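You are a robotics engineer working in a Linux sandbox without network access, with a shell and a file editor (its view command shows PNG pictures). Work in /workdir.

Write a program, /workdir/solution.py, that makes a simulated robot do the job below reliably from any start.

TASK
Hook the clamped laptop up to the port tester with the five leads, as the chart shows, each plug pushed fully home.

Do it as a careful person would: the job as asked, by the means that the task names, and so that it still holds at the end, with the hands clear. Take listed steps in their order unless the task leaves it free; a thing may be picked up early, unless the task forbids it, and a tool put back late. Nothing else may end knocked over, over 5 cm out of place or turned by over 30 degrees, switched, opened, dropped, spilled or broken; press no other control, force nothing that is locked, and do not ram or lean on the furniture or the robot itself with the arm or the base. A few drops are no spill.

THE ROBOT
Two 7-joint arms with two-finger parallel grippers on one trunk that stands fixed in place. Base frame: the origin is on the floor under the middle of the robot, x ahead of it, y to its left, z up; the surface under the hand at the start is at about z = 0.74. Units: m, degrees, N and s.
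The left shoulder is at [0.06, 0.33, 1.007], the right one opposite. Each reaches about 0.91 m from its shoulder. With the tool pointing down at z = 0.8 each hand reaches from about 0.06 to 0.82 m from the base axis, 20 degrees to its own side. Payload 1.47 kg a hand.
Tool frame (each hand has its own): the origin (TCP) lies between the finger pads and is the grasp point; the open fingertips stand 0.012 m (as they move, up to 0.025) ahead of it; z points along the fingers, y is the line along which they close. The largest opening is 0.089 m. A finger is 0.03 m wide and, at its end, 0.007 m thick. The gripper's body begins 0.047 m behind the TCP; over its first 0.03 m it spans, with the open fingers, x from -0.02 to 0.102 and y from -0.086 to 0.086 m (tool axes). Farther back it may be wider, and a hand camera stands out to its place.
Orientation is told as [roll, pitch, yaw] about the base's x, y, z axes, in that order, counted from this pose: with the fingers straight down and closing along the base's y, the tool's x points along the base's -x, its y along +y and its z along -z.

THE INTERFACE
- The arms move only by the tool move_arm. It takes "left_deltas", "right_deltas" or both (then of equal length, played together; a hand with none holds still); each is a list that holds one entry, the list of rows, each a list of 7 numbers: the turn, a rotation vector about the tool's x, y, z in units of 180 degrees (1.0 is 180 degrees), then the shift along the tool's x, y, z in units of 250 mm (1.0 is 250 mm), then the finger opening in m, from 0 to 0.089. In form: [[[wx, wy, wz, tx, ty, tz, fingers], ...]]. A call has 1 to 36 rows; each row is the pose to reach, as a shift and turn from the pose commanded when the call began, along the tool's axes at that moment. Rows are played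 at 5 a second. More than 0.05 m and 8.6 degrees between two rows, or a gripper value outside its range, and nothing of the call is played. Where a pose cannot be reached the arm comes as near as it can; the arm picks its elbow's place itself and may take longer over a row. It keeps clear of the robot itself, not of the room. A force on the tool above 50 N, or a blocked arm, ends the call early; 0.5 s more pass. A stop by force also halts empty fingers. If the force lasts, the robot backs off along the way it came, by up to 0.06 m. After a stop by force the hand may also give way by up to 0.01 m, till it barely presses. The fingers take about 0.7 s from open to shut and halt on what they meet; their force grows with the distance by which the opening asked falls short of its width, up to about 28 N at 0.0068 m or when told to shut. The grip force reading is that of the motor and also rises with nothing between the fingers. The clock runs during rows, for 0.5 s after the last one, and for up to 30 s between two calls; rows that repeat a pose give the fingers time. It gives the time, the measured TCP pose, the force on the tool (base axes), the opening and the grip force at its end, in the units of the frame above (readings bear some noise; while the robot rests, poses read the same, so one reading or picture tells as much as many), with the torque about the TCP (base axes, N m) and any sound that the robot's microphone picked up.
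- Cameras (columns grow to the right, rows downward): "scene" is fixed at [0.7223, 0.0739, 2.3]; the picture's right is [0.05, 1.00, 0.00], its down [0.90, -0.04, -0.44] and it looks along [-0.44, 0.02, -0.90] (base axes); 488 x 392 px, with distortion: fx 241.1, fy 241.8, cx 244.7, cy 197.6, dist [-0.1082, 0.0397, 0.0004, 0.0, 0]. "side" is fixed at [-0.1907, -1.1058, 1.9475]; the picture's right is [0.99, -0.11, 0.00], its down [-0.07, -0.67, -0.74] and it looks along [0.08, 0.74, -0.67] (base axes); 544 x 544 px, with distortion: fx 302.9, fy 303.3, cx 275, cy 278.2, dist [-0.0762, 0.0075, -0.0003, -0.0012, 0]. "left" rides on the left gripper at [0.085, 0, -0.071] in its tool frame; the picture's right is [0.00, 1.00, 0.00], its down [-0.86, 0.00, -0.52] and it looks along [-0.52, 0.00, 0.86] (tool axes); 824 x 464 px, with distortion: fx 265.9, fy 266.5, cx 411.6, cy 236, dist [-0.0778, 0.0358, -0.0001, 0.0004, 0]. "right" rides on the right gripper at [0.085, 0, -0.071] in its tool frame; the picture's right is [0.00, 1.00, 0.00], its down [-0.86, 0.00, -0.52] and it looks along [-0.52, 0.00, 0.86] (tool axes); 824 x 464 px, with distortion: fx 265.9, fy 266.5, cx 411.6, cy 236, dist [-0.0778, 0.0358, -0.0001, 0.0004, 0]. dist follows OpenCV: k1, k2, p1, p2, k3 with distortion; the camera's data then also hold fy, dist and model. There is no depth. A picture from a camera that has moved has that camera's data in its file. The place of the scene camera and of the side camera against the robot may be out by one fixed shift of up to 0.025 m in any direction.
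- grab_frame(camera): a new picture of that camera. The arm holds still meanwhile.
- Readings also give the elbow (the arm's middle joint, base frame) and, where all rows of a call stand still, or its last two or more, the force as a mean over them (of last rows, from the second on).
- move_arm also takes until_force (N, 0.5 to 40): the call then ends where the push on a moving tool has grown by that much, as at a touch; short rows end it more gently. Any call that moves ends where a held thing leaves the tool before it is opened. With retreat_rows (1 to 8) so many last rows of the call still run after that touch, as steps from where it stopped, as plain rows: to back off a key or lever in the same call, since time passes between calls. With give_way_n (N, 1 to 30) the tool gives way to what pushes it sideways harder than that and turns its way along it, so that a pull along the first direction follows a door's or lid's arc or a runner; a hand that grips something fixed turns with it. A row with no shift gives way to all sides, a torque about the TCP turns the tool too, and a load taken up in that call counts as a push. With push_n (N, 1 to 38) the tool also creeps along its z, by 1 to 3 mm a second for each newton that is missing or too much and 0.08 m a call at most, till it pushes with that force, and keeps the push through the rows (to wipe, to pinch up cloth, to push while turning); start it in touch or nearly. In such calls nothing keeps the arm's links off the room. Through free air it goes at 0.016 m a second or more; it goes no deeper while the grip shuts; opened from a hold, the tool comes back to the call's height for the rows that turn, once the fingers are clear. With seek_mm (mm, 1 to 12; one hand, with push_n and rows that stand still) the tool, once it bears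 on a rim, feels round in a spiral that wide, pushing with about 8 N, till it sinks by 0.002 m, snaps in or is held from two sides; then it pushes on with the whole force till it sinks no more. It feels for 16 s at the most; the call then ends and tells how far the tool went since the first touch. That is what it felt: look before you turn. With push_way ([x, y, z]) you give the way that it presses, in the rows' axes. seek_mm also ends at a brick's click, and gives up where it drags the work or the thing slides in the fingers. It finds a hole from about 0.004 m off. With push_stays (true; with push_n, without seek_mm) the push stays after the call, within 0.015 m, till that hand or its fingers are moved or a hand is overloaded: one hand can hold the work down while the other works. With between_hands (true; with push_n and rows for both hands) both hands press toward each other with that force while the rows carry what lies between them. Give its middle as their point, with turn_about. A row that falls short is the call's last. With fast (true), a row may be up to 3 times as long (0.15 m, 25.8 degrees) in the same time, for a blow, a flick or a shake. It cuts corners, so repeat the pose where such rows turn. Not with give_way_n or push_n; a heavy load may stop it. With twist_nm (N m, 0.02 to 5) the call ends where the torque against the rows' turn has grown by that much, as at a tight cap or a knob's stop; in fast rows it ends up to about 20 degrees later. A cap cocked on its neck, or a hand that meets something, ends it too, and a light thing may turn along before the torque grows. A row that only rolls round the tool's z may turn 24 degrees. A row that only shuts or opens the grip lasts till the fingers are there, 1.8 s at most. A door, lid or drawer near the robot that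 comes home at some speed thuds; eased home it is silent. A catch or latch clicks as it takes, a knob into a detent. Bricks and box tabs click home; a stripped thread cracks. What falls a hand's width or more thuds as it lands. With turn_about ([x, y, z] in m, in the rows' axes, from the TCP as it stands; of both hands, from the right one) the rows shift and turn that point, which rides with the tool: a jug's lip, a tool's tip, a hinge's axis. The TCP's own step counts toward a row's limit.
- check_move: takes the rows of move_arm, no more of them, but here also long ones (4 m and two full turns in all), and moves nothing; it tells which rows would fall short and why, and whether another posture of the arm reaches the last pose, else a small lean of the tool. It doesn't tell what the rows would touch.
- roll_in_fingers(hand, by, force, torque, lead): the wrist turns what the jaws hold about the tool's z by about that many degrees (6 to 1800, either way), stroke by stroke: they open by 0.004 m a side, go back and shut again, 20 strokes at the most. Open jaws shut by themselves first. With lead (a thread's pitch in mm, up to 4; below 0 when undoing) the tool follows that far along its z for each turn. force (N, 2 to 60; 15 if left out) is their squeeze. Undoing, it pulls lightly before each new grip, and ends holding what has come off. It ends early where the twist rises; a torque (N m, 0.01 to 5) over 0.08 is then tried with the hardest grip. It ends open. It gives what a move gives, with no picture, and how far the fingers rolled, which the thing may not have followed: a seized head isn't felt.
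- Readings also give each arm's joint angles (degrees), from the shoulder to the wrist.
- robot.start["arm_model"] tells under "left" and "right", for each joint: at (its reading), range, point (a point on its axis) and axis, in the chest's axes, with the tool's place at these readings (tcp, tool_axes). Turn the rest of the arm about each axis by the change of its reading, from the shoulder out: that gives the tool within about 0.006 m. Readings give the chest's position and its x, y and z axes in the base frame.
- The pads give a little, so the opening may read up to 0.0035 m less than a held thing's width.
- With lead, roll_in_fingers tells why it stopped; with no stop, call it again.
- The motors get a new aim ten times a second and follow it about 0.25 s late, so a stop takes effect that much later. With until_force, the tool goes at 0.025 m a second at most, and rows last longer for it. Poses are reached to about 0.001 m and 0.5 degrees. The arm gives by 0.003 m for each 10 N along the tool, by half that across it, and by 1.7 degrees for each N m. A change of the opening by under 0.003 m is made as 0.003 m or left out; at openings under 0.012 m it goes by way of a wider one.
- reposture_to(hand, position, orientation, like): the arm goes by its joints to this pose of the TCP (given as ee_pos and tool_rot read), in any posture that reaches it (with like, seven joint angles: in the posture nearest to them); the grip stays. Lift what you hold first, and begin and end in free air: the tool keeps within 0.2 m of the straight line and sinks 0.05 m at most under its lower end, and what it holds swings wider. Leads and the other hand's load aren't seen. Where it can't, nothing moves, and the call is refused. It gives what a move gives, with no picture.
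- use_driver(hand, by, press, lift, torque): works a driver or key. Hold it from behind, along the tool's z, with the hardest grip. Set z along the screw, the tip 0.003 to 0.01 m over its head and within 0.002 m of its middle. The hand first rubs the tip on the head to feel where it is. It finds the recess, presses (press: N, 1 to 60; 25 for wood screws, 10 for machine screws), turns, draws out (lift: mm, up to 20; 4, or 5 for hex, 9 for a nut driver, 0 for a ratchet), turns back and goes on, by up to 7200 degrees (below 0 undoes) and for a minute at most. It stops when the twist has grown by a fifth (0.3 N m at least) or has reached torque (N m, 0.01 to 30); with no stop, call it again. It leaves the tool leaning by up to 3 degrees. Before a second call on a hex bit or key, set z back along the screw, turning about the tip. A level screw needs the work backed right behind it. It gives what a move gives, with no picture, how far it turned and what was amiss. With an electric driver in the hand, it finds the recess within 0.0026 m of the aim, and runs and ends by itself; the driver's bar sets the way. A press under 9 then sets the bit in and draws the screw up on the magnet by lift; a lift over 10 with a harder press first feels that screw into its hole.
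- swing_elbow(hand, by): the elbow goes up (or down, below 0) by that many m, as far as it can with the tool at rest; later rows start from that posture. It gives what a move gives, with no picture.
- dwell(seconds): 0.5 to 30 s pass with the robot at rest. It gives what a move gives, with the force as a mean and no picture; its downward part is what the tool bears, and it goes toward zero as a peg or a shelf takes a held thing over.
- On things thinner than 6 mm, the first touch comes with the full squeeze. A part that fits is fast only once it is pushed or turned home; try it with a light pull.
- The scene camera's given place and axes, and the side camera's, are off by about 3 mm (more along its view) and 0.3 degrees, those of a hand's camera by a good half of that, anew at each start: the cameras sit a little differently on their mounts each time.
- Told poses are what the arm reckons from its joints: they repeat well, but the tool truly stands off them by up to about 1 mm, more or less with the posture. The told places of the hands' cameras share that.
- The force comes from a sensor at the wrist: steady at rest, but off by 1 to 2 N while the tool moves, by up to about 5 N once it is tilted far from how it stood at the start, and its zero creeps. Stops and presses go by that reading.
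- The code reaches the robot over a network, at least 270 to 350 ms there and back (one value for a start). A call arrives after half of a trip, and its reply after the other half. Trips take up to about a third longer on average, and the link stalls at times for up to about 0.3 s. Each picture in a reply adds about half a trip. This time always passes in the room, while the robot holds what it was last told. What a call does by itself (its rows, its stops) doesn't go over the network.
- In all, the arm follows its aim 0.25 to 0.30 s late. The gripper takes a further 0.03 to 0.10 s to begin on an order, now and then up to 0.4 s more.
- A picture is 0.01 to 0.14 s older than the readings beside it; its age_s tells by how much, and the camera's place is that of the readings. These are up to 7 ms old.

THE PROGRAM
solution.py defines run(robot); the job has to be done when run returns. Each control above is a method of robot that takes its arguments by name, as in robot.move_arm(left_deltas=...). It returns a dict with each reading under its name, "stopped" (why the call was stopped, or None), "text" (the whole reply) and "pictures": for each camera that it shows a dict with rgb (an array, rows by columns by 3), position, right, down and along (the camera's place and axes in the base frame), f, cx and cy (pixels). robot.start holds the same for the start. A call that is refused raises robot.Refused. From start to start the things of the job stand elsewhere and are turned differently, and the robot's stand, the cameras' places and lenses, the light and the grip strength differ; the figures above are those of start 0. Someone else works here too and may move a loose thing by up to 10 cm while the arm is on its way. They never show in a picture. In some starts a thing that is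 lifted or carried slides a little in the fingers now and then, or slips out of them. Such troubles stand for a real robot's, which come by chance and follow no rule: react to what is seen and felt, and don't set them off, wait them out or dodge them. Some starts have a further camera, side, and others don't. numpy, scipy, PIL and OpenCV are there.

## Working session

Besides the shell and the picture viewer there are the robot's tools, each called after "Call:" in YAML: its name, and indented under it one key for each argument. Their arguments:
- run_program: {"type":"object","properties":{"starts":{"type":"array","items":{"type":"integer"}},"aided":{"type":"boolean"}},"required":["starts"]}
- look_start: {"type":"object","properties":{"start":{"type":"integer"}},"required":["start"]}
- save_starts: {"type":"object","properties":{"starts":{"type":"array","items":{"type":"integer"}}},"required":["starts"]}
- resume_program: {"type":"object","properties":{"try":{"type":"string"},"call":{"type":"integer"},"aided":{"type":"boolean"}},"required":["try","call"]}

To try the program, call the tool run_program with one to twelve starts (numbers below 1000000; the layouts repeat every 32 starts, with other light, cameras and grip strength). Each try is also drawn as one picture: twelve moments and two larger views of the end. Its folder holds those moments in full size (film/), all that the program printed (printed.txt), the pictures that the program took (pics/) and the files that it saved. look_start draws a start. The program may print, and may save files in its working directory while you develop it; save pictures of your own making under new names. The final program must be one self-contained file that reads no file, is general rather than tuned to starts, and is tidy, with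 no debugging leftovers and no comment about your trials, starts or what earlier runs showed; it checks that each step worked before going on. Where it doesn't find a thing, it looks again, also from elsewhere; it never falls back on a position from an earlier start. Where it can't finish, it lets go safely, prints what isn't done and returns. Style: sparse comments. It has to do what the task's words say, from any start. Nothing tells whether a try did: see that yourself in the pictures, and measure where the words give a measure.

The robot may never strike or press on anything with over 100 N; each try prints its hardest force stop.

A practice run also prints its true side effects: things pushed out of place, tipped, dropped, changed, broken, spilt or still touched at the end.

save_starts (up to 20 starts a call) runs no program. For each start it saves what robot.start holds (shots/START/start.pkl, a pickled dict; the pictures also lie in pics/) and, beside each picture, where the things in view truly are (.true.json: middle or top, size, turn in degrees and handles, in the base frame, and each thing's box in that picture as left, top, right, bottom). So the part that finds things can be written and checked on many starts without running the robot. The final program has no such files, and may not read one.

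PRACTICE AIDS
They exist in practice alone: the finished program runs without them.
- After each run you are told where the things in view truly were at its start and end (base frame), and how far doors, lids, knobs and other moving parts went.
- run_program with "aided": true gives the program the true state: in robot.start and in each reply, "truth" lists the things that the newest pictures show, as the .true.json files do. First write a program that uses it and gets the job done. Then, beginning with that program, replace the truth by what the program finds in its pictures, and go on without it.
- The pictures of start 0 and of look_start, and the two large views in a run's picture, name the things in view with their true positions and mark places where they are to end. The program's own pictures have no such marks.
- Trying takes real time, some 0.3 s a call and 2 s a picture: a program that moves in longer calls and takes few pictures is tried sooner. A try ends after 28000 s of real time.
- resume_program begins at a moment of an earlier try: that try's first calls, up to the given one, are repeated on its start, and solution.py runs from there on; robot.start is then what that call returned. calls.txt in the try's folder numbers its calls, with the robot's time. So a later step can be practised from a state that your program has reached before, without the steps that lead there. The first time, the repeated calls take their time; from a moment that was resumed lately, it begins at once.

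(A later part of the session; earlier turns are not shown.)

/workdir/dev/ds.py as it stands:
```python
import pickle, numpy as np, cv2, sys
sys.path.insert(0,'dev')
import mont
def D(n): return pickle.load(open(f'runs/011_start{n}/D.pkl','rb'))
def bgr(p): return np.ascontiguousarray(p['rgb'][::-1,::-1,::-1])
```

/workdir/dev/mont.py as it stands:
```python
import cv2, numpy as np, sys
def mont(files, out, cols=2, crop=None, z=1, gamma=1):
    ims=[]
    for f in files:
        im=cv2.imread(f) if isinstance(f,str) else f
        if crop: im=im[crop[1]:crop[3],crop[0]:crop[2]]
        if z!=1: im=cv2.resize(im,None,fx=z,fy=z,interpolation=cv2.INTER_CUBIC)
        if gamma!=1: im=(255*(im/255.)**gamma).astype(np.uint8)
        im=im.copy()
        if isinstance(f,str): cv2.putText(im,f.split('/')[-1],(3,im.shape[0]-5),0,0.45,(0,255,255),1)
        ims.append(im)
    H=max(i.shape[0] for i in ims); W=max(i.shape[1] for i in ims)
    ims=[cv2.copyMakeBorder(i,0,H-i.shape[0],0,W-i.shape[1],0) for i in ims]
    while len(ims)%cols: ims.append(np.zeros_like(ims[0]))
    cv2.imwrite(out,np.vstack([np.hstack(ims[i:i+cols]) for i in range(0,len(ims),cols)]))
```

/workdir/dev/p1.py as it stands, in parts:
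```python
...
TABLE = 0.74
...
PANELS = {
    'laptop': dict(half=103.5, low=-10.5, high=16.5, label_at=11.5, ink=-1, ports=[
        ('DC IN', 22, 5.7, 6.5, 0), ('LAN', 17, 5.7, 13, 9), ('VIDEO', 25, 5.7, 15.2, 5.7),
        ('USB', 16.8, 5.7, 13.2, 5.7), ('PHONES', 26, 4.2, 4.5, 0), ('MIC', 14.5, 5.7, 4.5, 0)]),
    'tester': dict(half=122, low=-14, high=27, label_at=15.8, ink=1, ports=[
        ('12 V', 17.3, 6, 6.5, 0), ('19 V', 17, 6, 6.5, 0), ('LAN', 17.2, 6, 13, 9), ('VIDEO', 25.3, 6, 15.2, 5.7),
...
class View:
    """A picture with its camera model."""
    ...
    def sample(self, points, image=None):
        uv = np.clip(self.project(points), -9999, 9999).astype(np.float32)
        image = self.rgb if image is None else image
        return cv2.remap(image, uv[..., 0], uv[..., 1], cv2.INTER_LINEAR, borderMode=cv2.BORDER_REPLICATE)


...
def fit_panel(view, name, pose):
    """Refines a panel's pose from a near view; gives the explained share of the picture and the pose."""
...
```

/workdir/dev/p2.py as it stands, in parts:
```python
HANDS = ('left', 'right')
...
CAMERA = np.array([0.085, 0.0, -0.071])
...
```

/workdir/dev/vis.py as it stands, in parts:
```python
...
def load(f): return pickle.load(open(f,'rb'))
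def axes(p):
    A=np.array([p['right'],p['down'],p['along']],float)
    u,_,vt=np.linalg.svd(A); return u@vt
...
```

View /workdir/v/a.png

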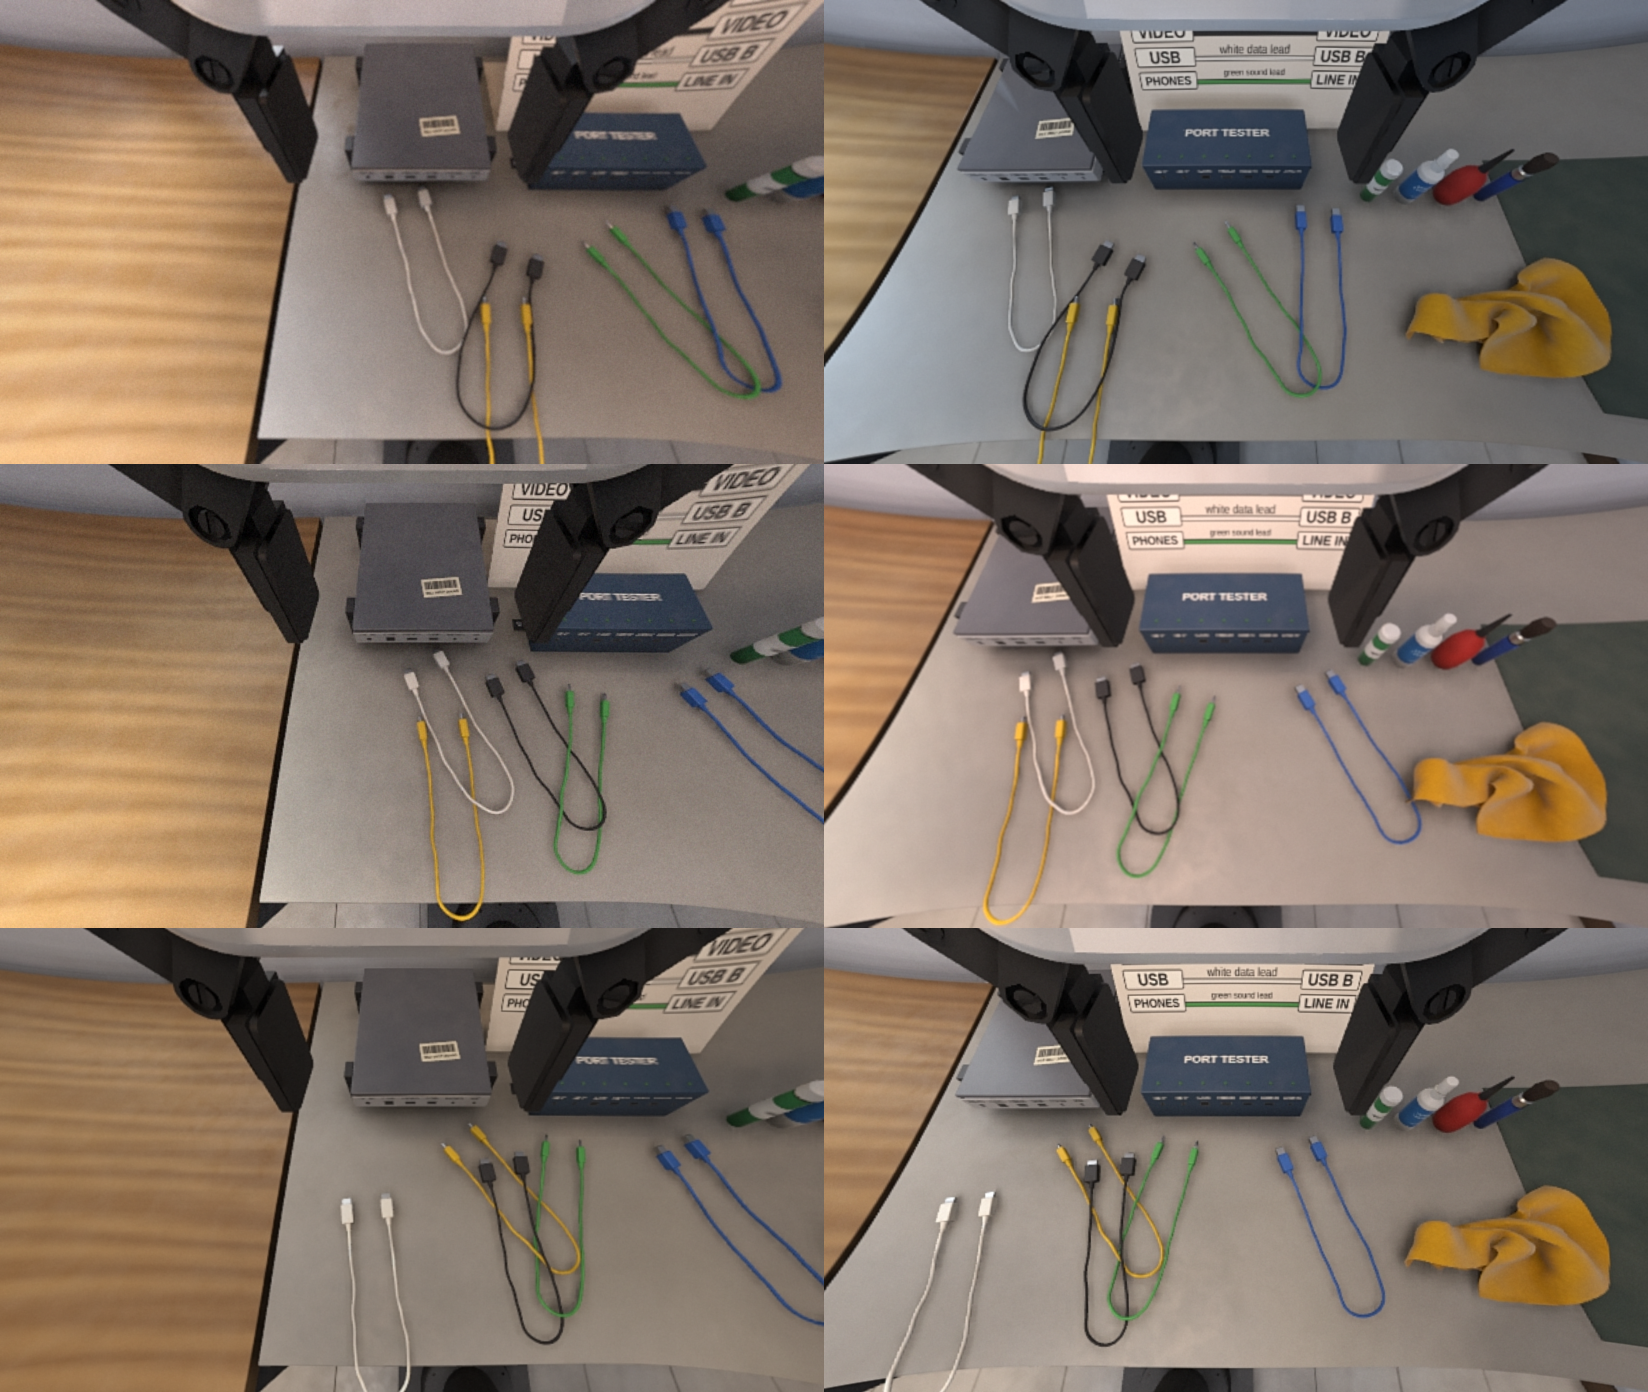

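```bash
cd /workdir; python3 - <<'EOF'
import sys; sys.path.insert(0,'dev')
from ds import *
from p1 import *
exec(open('dev/p2.py').read())
ims=[]
for n,h in ((9,'right'),(2,'left')):
    d=D(n)
    S=[d['survey'][h],d['fine'][h]]+[x for x in d['hover'] if x['hand']==h]
    print([s['opening'] for s in S])
    for s in S[:2]:
        p,R=s['pose']; v=View(s['pic']); print(((v.origin-p)@R).round(4),(v.axes@R).round(3).tolist())
    ims.append(bgr(d['fine'][h]['pic']))
    ims.append(np.max([bgr(s['pic']) for s in S],0))
mont.mont(ims,'v/a.png',2,gamma=0.7)
EOF
```

```text
[0.0889, 0.0889, 0.0889, 0.0889]
[ 0.0856  0.0007 -0.0711] [[0.0, 1.0, -0.001], [-0.856, -0.0, -0.517], [-0.517, 0.001, 0.856]]
[ 0.085   0.0007 -0.0711] [[0.0, 1.0, -0.001], [-0.856, -0.0, -0.517], [-0.517, 0.001, 0.856]]
[0.0888, 0.0888, 0.0888, 0.0888]
[ 0.0852 -0.0008 -0.0708] [[0.001, 1.0, -0.001], [-0.856, 0.001, -0.517], [-0.517, 0.001, 0.856]]
[ 0.0852 -0.0003 -0.071 ] [[-0.0, 1.0, -0.001], [-0.856, -0.0, -0.517], [-0.517, 0.001, 0.856]]
```

View /workdir/v/a.png

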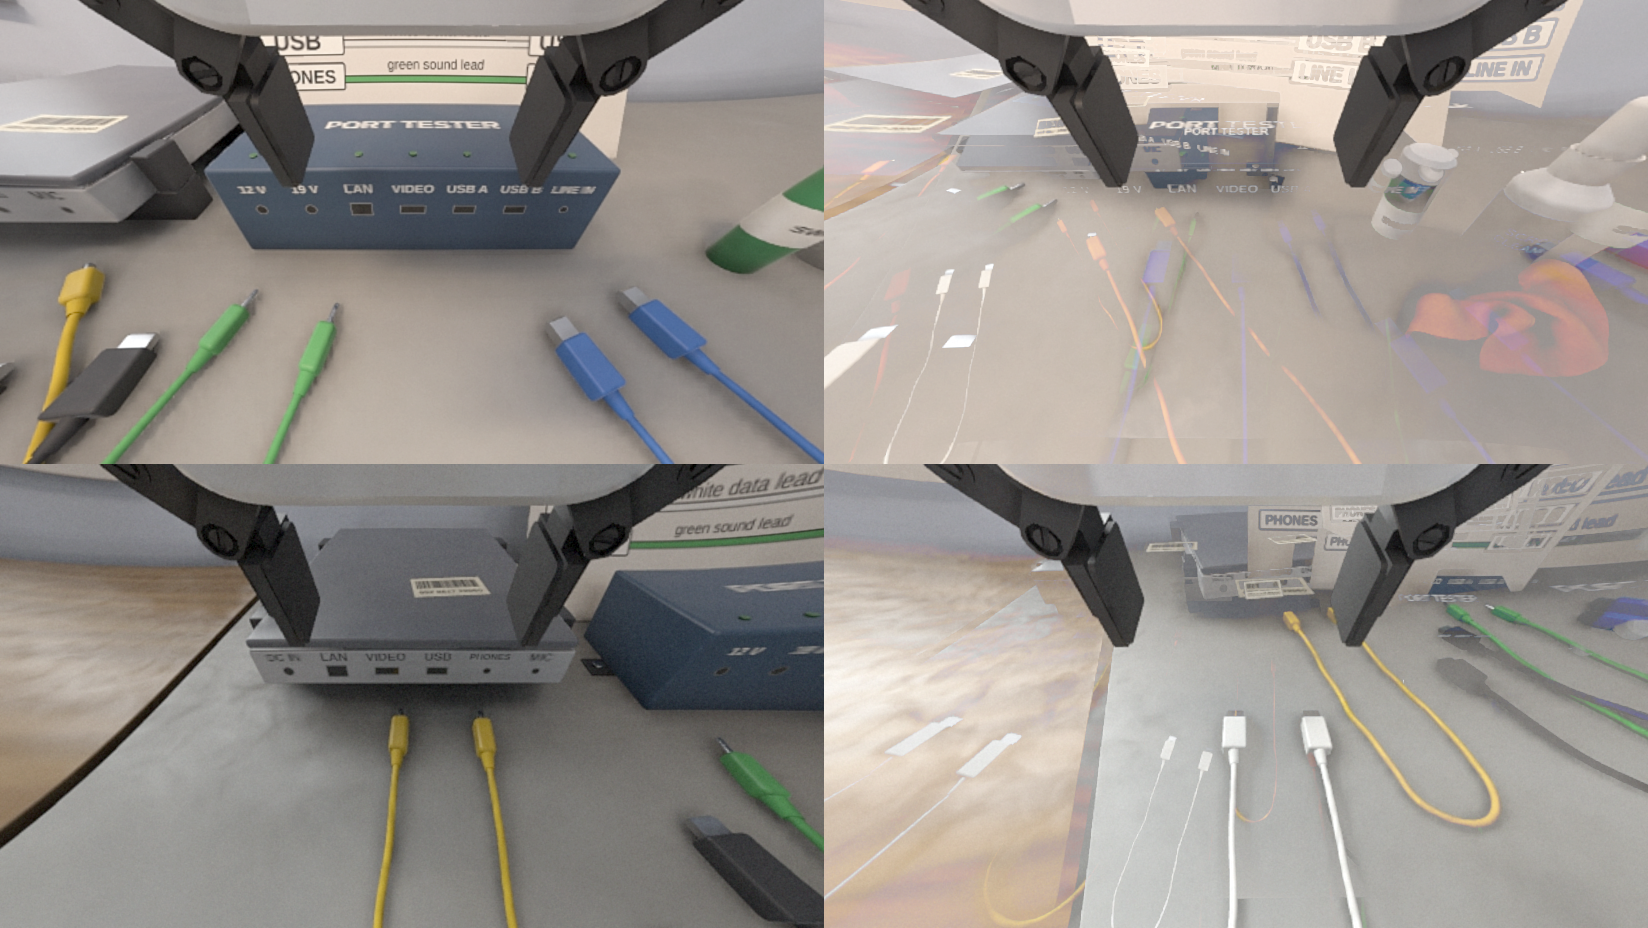

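```bash
cd /workdir; python3 - <<'EOF'
import sys; sys.path.insert(0,'dev')
from ds import *
from p1 import *
exec(open('dev/p2.py').read())
import vis
print(vis.load('runs/008_start0/sound_top.pkl')['keys'])
A=np.array([[0,1,0],[-0.856,0,-0.517],[-0.517,0,0.856]])
ims=[];acc=[]
for n in range(12):
  d=D(n)
  for h in HANDS:
    S=[d['survey'][h],d['fine'][h]]+[x for x in d['hover'] if x['hand']==h]
    g=np.max([s['pic']['rgb'].mean(2) for s in S],0)
    p=dict(S[0]['pic']); p.update(position=CAMERA,right=A[0],down=A[1],along=A[2])
    v=View(p)
    # inner-face planes
    row=[]
    for s in (1,-1):
        x,z=np.meshgrid(np.arange(0.04,-0.03,-0.0002),np.arange(-0.035,0.025,0.0002))
        P=np.stack([x,np.full_like(x,s*0.0445),z],-1)
        row.append(v.sample(P,g.astype(np.float32)))
    acc.append(row)
acc=np.array(acc)
m=np.median(acc,0)
out=[np.clip(a*2,0,255).astype(np.uint8) for a in (m[0],m[1],acc[0,0],acc[1,0])]
out=[cv2.cvtColor(o,8) for o in out]
for o in out:
    for x in (0.015,0,-0.015): cv2.line(o,(int((0.04-x)/0.0002),0),(int((0.04-x)/0.0002),300),(0,0,255),1)
    for z in (0,0.012): cv2.line(o,(0,int((z+0.035)/0.0002)),(350,int((z+0.035)/0.0002)),(0,0,255),1)
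mont.mont(out,'v/a.png',2,z=2)
EOF
```

```text
['stopped', 'text', 'taken', 'truth', 'pictures']
```

View /workdir/v/a.png

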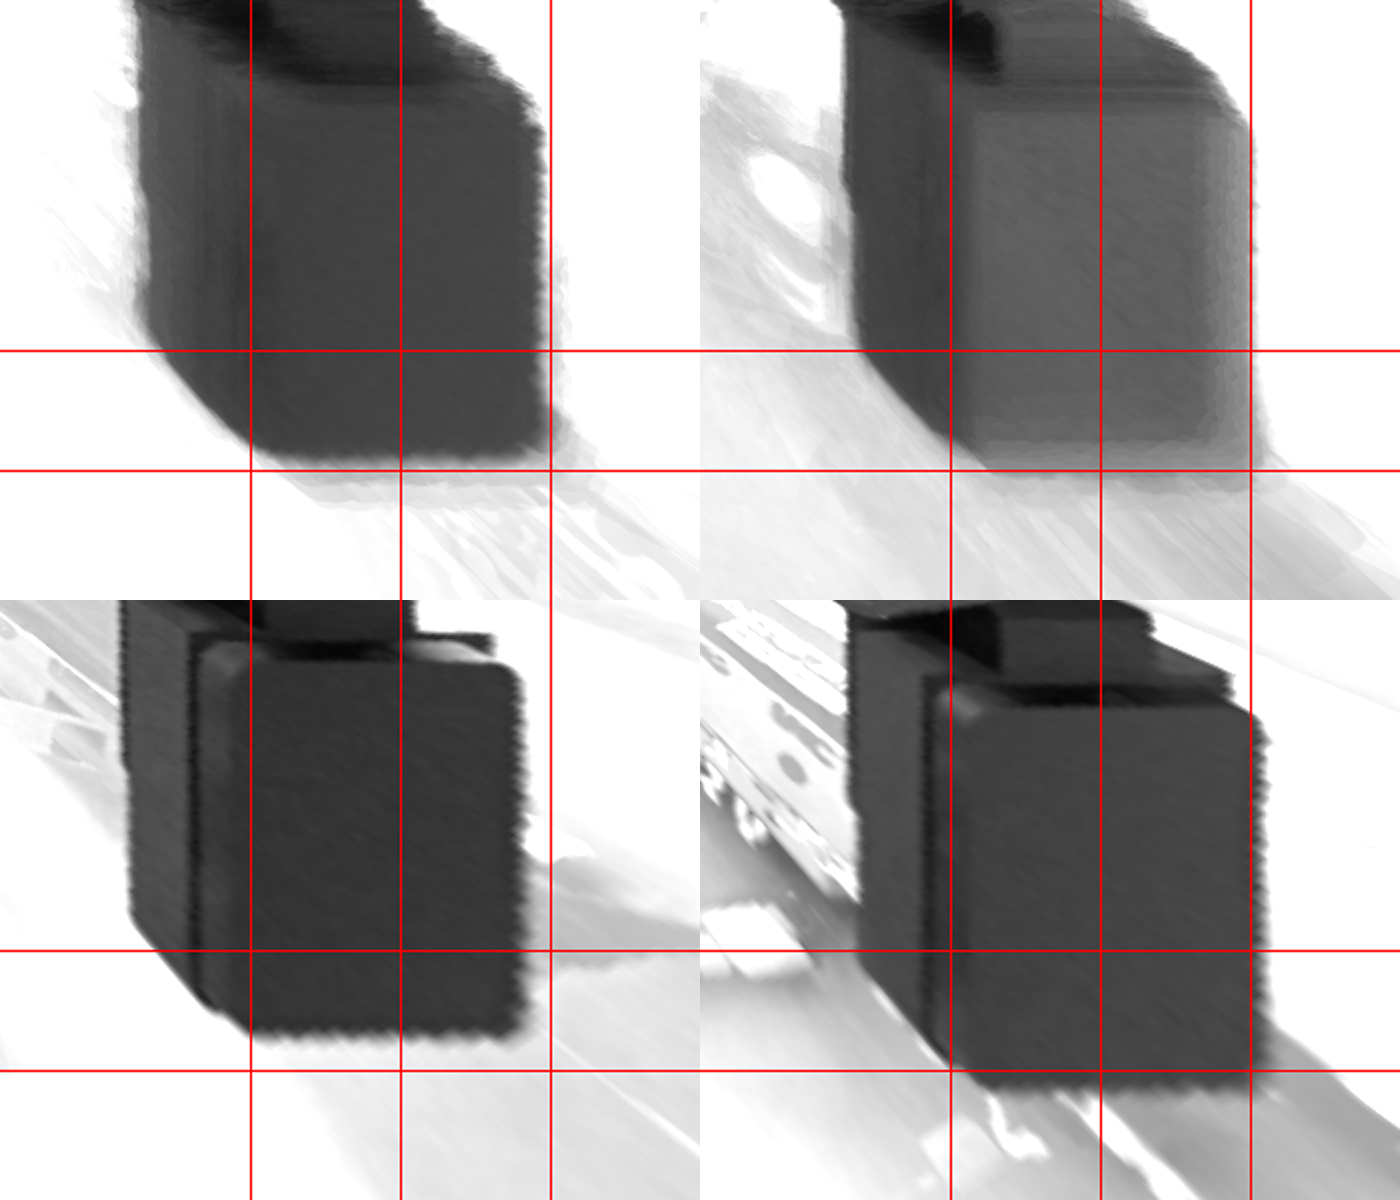

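```bash
cd /workdir; cat > dev/p3.py <<'EOF'


def finger_edges():
    """Points on the outline of the open fingers, and the way out of it at each (tool frame)."""
    points, ways = [], []
    for side in (1, -1):
        for a, b, way in (((-15, 44.5, -16), (-15, 44.5, 7), (-2, 0, 0)), ((-10, 44.5, 11.8), (10, 44.5, 11.8), (0, 0, 2)),
                          ((15, 51.7, -4), (15, 51.7, 8), (0, 1, 0)), ((15, 47, 11.2), (15, 50.5, 11.2), (0, 0, 1))):
            points += list(np.linspace(a, b, 16) * [1, side, 1])
            ways += [np.multiply(way, [1, side, 1])] * 16
    return np.array(points) / 1000, np.array(ways) / 1000


def mounting_shift(pic):
    """How far a hand camera truly sits from its told place (camera axes), by the open fingers in its picture."""
    view = View(pic)
    tilt = np.array([[0, 1, 0], [-0.856, 0, -0.517], [-0.517, 0, 0.856]])
    points, ways = finger_edges()
    points, ways = view.origin + (points - CAMERA) @ tilt.T @ view.axes, ways @ tilt.T @ view.axes
    grey = np.clip(view.rgb.mean(2), 0, np.median(view.rgb))

    def contrast(shifts, reach):
        places = points - (shifts @ view.axes)[:, None]
        return (view.sample(places + reach * ways, grey) - view.sample(places - reach * ways, grey)).mean(1)

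    shift = np.zeros(3)
    cube = np.mgrid[-5:6, -5:6, -5:6].reshape(3, -1).T
    for step, reach in ((0.0012, 0.9), (0.0003, 0.5), (0.0001, 0.4)):
        tries = shift + step * cube
        scores = contrast(tries, reach)
        shift = tries[scores.argmax()]
    return float(scores.max() / np.median(view.rgb)), shift
EOF
cat > dev/t1.py <<'EOF'
import sys; sys.path.insert(0,'dev')
from ds import *
for f in ('p1','p2','p3'): exec(open(f'dev/{f}.py').read())
np.set_printoptions(precision=2,suppress=True,linewidth=200)
E={'left':[],'right':[]}; SH=[]
for n in range(12):
  d=D(n)
  for h,name in zip(HANDS,PANELS):
    S=[d['survey'][h],d['fine'][h]]+[x for x in d['hover'] if x['hand']==h]
    p=dict(S[0]['pic']); p['rgb']=np.max([s['pic']['rgb'] for s in S],0)
    sc,sh=mounting_shift(p)
    sc2,sh2=mounting_shift(S[0]['pic'])
    out=[]
    for s in (np.zeros(3),sh):
        q,pose=fit_panel(View(d['fine'][h]['pic'],s),name,d['coarse'][h].copy())
        t=np.array([0.635,0.16 if h=='left' else -0.15,0.782]); e=pose[:3]-t; e[:2]-=np.round(e[:2]/0.05)*0.05
        out.append(np.r_[e*1000,pose[3]])
    E[h].append(out); SH.append(sh)
    print(n,h,round(sc,2),sh*1000,(sh2-sh)*1000,round(q,2),*out)
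for h in E: print(h,np.mean(E[h],0),np.std(E[h],0))
print(np.mean(SH,0)*1000,np.std(SH,0)*1000)
EOF
python3 dev/t1.py
```

```text
0 left 0.48 [0.2 0.8 4.6] [0.  0.1 0.2] 0.96 [-2.73  0.53  2.42  0.17] [ 1.14  0.74 -0.19  0.17]
0 right 0.37 [1.2 0.8 1.1] [ 0.   0.2 -0.2] 0.78 [-1.33 -2.34 -0.85 -0.2 ] [ 0.03 -1.15 -1.05 -0.2 ]
1 left 0.38 [1.2 0.2 1.5] [ 0.  -0.1  0.2] 0.95 [-0.15 -1.2   0.06  0.1 ] [ 1.07 -0.01 -0.84  0.1 ]
1 right 0.4 [ 0.4 -0.4  0.9] [0.  0.  0.1] 0.85 [-0.48  0.56  0.48 -0.16] [-0.12  0.96 -0.43 -0.16]
2 left 0.43 [ 0.6 -1.2 -3.3] [ 0.1 -0.2  0.2] 0.94 [ 3.17 -1.16 -2.66  0.17] [-0.03 -0.57 -1.22  0.17]
2 right 0.33 [0.  0.5 0. ] [0.  0.1 0.2] 0.85 [ 0.66  0.56 -1.7  -0.15] [ 1.01  0.56 -1.34 -0.14]
3 left 0.51 [-0.6  0.7  0.9] [0.  0.  0.1] 0.95 [-0.91 -0.71 -0.82 -0.28] [ 0.22 -1.31 -0.94 -0.28]
3 right 0.4 [ 0.3  0.6 -3.2] [0.  0.  0.1] 0.84 [ 1.3   0.84 -3.36  0.11] [-0.59  1.11 -0.71  0.11]
4 left 0.35 [ 0.6 -0.9 -1.1] [ 0.  -0.2  0.6] 0.91 [ 1.18 -0.56 -1.3   0.08] [-0.23  0.04 -1.19  0.08]
4 right 0.4 [ 1.9 -0.1  1.6] [0.1 0.  0. ] 0.85 [-0.87 -2.41 -1.05 -0.1 ] [ 0.21 -0.51 -2.24 -0.1 ]
5 left 0.41 [-0.4  0.9 -0.7] [0.  0.  0.1] 0.8 [-0.63  0.71 -3.06  0.13] [-0.51  0.31 -1.93  0.13]
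5 right 0.4 [-0.1 -0.4  1. ] [0.  0.  0.1] 0.84 [-0.81 -0.57 -1.33 -0.01] [-0.37 -0.67 -2.32 -0.01]
6 left 0.49 [ 0.1 -2.2  0.9] [ 0.1 -0.2  0.3] 0.95 [ 0.16  0.25  1.21 -0.12] [-0.71  0.35 -1.   -0.12]
6 right 0.45 [0.4 0.2 5. ] [ 0.  -0.1  0. ] 0.85 [-3.15 -1.24  2.62 -0.14] [ 0.6  -0.83 -0.7  -0.14]
7 left 0.47 [ 2.4 -1.8  2.8] [ 0.   0.1 -0. ] 0.92 [-0.04 -2.44  2.1   0.13] [ 0.73 -0.05 -1.15  0.13]
7 right 0.33 [-2.  -0.3  1.7] [ 0.   0.1 -0.3] 0.84 [-1.35  1.86  0.11  0.12] [-0.34 -0.15 -1.28  0.12]
8 left 0.36 [-1.1  1.2 -1. ] [ 0.1 -0.2  0.3] 0.94 [-0.01  1.52 -3.03 -0.24] [ 0.11  0.42 -1.47 -0.24]
8 right 0.39 [-0.9 -0.5  0.9] [ 0.   0.1 -0.1] 0.84 [ 0.72 -1.39  0.29 -0.04] [ 1.03 -2.29 -0.7  -0.04]
9 left 0.45 [-0.6  0.1  2. ] [0.1 0.  0.3] 0.94 [-0.93  0.62 -0.77  0.06] [ 0.58  0.02 -2.08  0.06]
9 right 0.46 [0.  1.5 2.3] [ 0.  -0.1  0.1] 0.83 [-2.53  0.84 -0.66 -0.15] [ 0.17  0.84 -1.17 -0.15]
10 left 0.35 [-1.4  1.2  1. ] [0.1 0.1 0.1] 0.77 [-1.38  1.5  -2.31  0.02] [ 0.17  0.1  -2.15  0.02]
10 right 0.44 [0.3 0.4 2.1] [0. 0. 0.] 0.76 [-0.53 -0.23 -0.02  0.31] [ 1.25  0.06 -1.2   0.31]
11 left 0.41 [ 0.4 -1.2 -3.5] [ 0.  -0.1  0.3] 0.95 [ 4.09 -0.01 -3.    0.11] [ 0.73  0.4  -1.44  0.11]
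11 right 0.35 [-0.9  0.6  0.6] [0. 0. 0.] 0.83 [-1.55  1.92 -2.15  0.39] [-0.7   1.02 -2.13  0.39]
left [[ 0.15 -0.08 -0.93  0.03]
 [ 0.27  0.04 -1.3   0.03]] [[1.81 1.13 1.92 0.15]
 [0.57 0.51 0.54 0.15]]
right [[-0.83 -0.13 -0.64 -0.  ]
 [ 0.18 -0.09 -1.27 -0.  ]] [[1.25 1.42 1.45 0.19]
 [0.63 1.   0.61 0.19]]
[0.08 0.03 0.75] [0.98 0.94 2.09]
```

```bash
cd /workdir; cat >> dev/ds.py <<'EOF'
def load(g,*fs):
    for f in fs: exec(open(f'dev/{f}.py').read(),g)
EOF
cat > dev/t2.py <<'EOF'
import sys; sys.path.insert(0,'dev')
from ds import *
load(globals(),'p1','p2','p3')
np.set_printoptions(precision=2,suppress=True,linewidth=200)
C={}; cal={}
ims=[]
for n in range(12):
  d=D(n)
  mid=(d['coarse']['left']+d['coarse']['right'])/2
  x=np.arange(mid[0]-0.37,mid[0]+0.03,0.001); y=np.arange(mid[1]-0.5,mid[1]+0.42,0.001)
  G=np.stack([*np.meshgrid(x,y,indexing='ij'),np.full((len(x),len(y)),TABLE+0.004)],-1)
  for h in HANDS:
    S=[d['survey'][h],d['fine'][h]]+[x for x in d['hover'] if x['hand']==h]
    p=dict(S[0]['pic']); p['rgb']=np.max([s['pic']['rgb'] for s in S],0)
    sh=cal[n,h]=mounting_shift(p)[1]
    v=View(S[0]['pic'],sh)
    o=v.sample(G)
    bg=cv2.medianBlur(o.astype(np.uint8),71).astype(np.float32)
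    r=o/bg
    if n in (4,9,11): ims.append(np.clip(r*140,0,255).astype(np.uint8)[::-1,::-1,::-1])
    for t in S[0]['truth']:
        if t['name'].endswith('plug'):
            a=np.radians(t['yaw']+90); c=np.array(t['centre'][:2])-0.001*np.array([np.cos(a),np.sin(a)])
            i,j=int(round((c[0]-x[0])*1000)),int(round((c[1]-y[0])*1000))
            if abs(c[1]-v.origin[1])<0.22: C.setdefault(t['name'],[]).append(r[i-2:i+3,j-2:j+3].mean((0,1)))
pickle.dump(cal,open('dev/cal.pkl','wb'))
for k,v in C.items():
    v=np.array(v); print(k,len(v),np.percentile(v,[3,50,97],axis=0).tolist().__repr__()[:0],*np.percentile(v,[3,50,97],axis=0))
mont.mont(ims,'v/a.png',2)
EOF
python3 dev/t2.py
```

```text
power plug 26  [1.49 1.3  0.46] [1.59 1.37 0.49] [1.9  1.6  0.66]
video plug 42  [0.42 0.44 0.47] [0.49 0.5  0.55] [0.61 0.61 0.66]
data plug 24  [1.33 1.36 1.42] [1.58 1.58 1.59] [1.86 1.89 1.94]
network plug 24  [0.47 0.79 1.31] [0.51 0.82 1.38] [0.56 0.89 1.46]
sound plug 25  [0.6  1.11 0.64] [0.64 1.15 0.69] [0.7  1.25 0.75]
```

View /workdir/v/a.png

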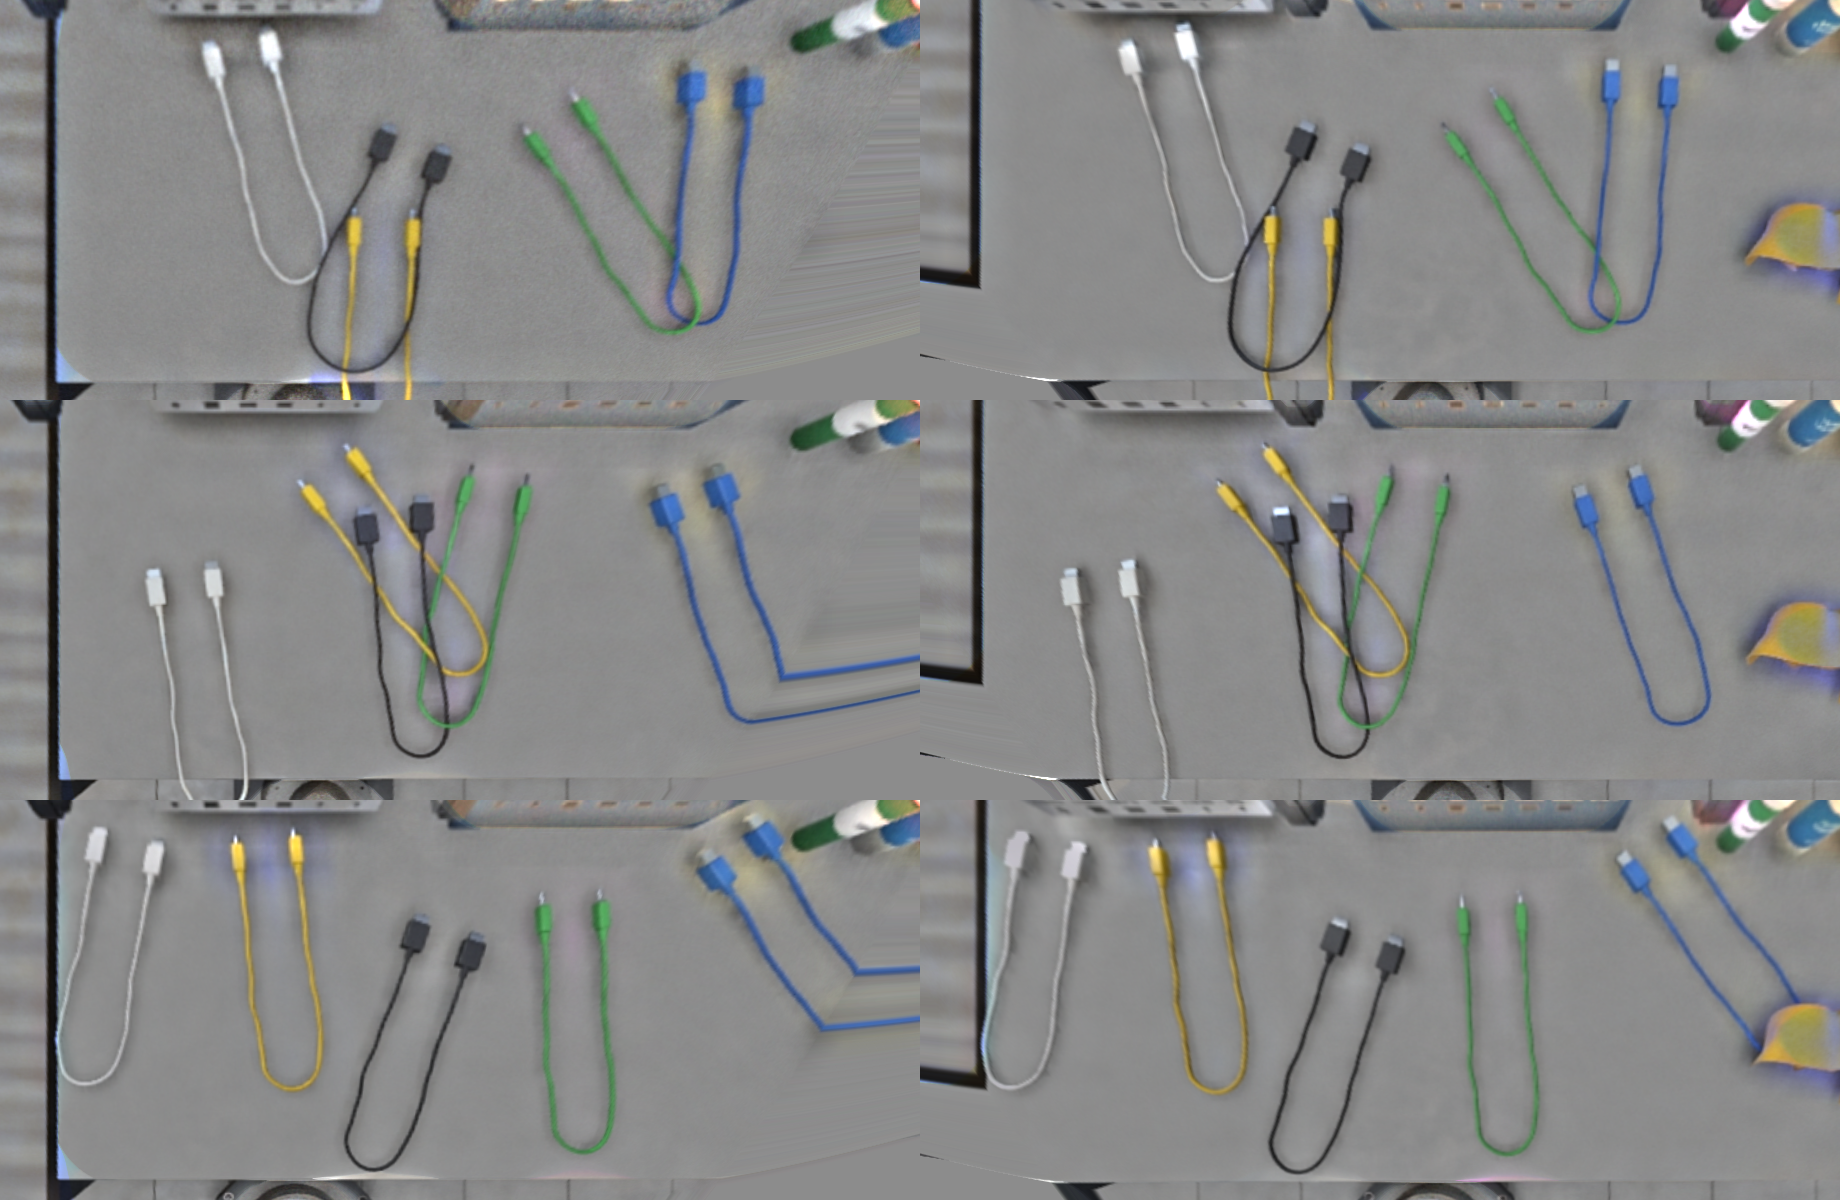

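```bash
cd /workdir; cat > dev/t3.py <<'EOF'
import sys; sys.path.insert(0,'dev')
from ds import *
load(globals(),'p1','p2','p3')
cal=pickle.load(open('dev/cal.pkl','rb'))
ims=[]
for n in range(12):
  d=D(n)
  for s in d['hover'][:3]:
    v=View(s['pic'],cal[n,s['hand']]); c=s['pose'][0]
    x=np.arange(c[0]-0.04,c[0]+0.055,0.0004); y=np.arange(c[1]-0.03,c[1]+0.03,0.0004)
    G=np.stack([*np.meshgrid(x,y,indexing='ij'),np.full((len(x),len(y)),TABLE+0.011)],-1)
    o=v.sample(G); o=o/np.median(o,(0,1))
    ims.append(np.clip(o*140,0,255).astype(np.uint8)[::-1,::-1,::-1])
mont.mont(ims,'v/a.png',12)
EOF
python3 dev/t3.py
```

```text
(no output)
```

View /workdir/v/a.png

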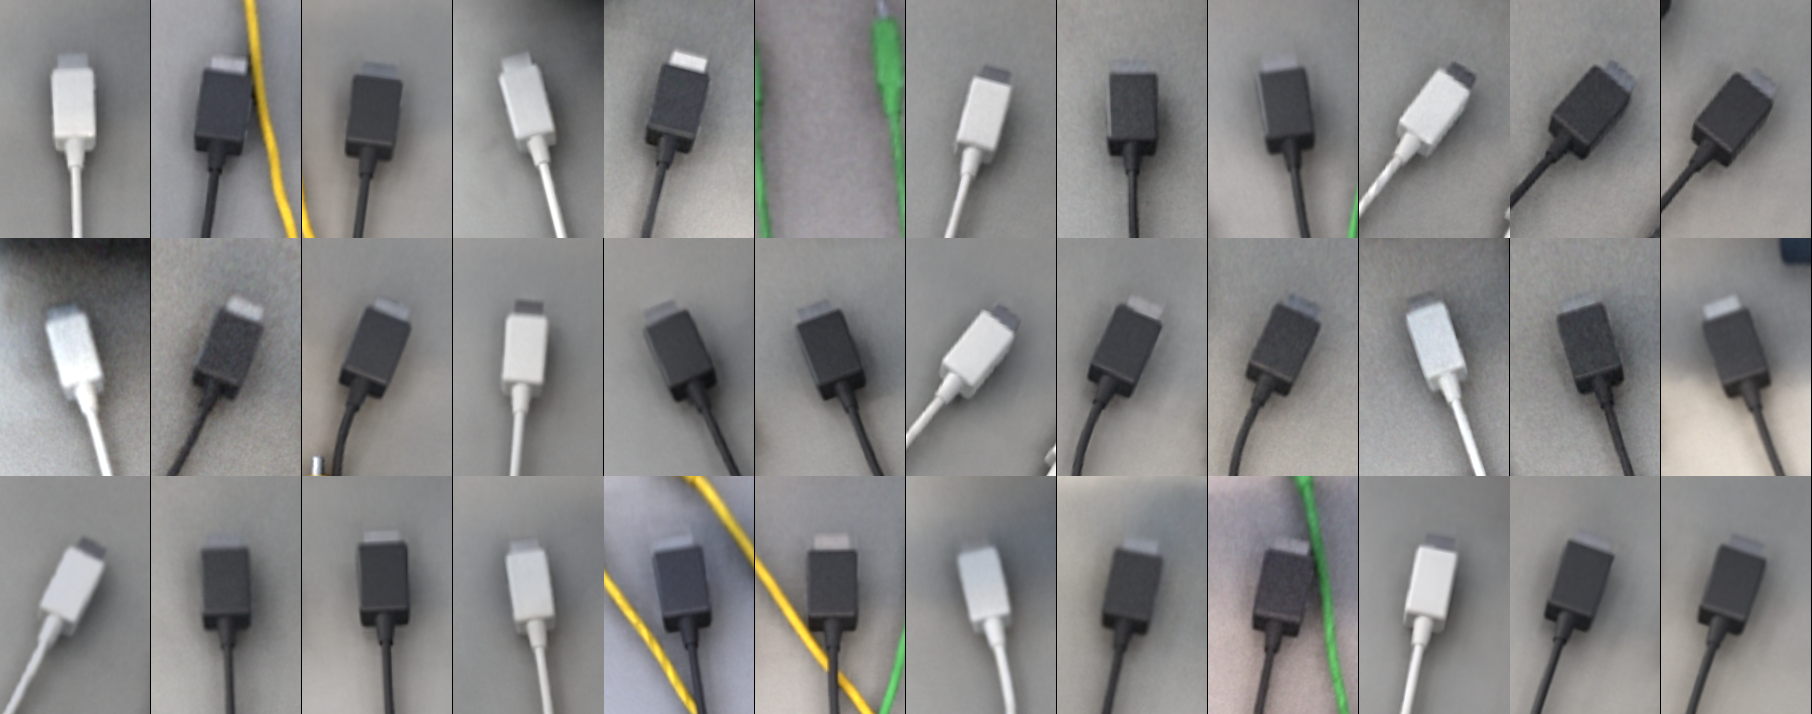

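```bash
cd /workdir; cat runs/011_start1/calls.txt | cut -c1-220; python3 - <<'EOF'
import sys; sys.path.insert(0,'dev')
from ds import *
d=D(1)
for s in d['hover']: print(s['hand'],s['pose'][0],s['pic']['position'],[ (t['name'],t['centre']) for t in s['truth'] if 'video plug' in t['name']])
mont.mont([bgr(d['hover'][2]['pic'])],'v/a.png',1)
EOF
```

```text
1 6.1 s move_arm
2 6.5 s grab_frame
3 7.1 s grab_frame
4 10.2 s move_arm
5 10.6 s grab_frame
6 11.3 s grab_frame
7 13.7 s move_arm
8 16.1 s move_arm
9 16.4 s grab_frame
10 18.8 s move_arm
11 20.9 s move_arm
12 21.3 s grab_frame
13 23.7 s move_arm
14 25.4 s move_arm
15 25.8 s grab_frame
16 27.7 s move_arm
17 29.9 s move_arm
18 30.2 s grab_frame
19 32.5 s move_arm
left [0.6364 0.3145 0.8484] [0.5401 0.289  0.8955] [('video plug', [0.646, 0.086, 0.746]), ('video plug', [0.632, 0.03, 0.746])]
left [0.6322 0.0859 0.8486] [0.5356 0.1106 0.8958] [('video plug', [0.646, 0.086, 0.746]), ('video plug', [0.632, 0.03, 0.746])]
right [ 0.5688 -0.0559  0.9687] [ 0.4831 -0.0455  1.0398] [('video plug', [0.646, 0.086, 0.746]), ('video plug', [0.632, 0.03, 0.746])]
right [ 0.636  -0.2419  0.8502] [ 0.5405 -0.2756  0.8968] [('video plug', [0.646, 0.086, 0.746]), ('video plug', [0.632, 0.03, 0.746])]
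```

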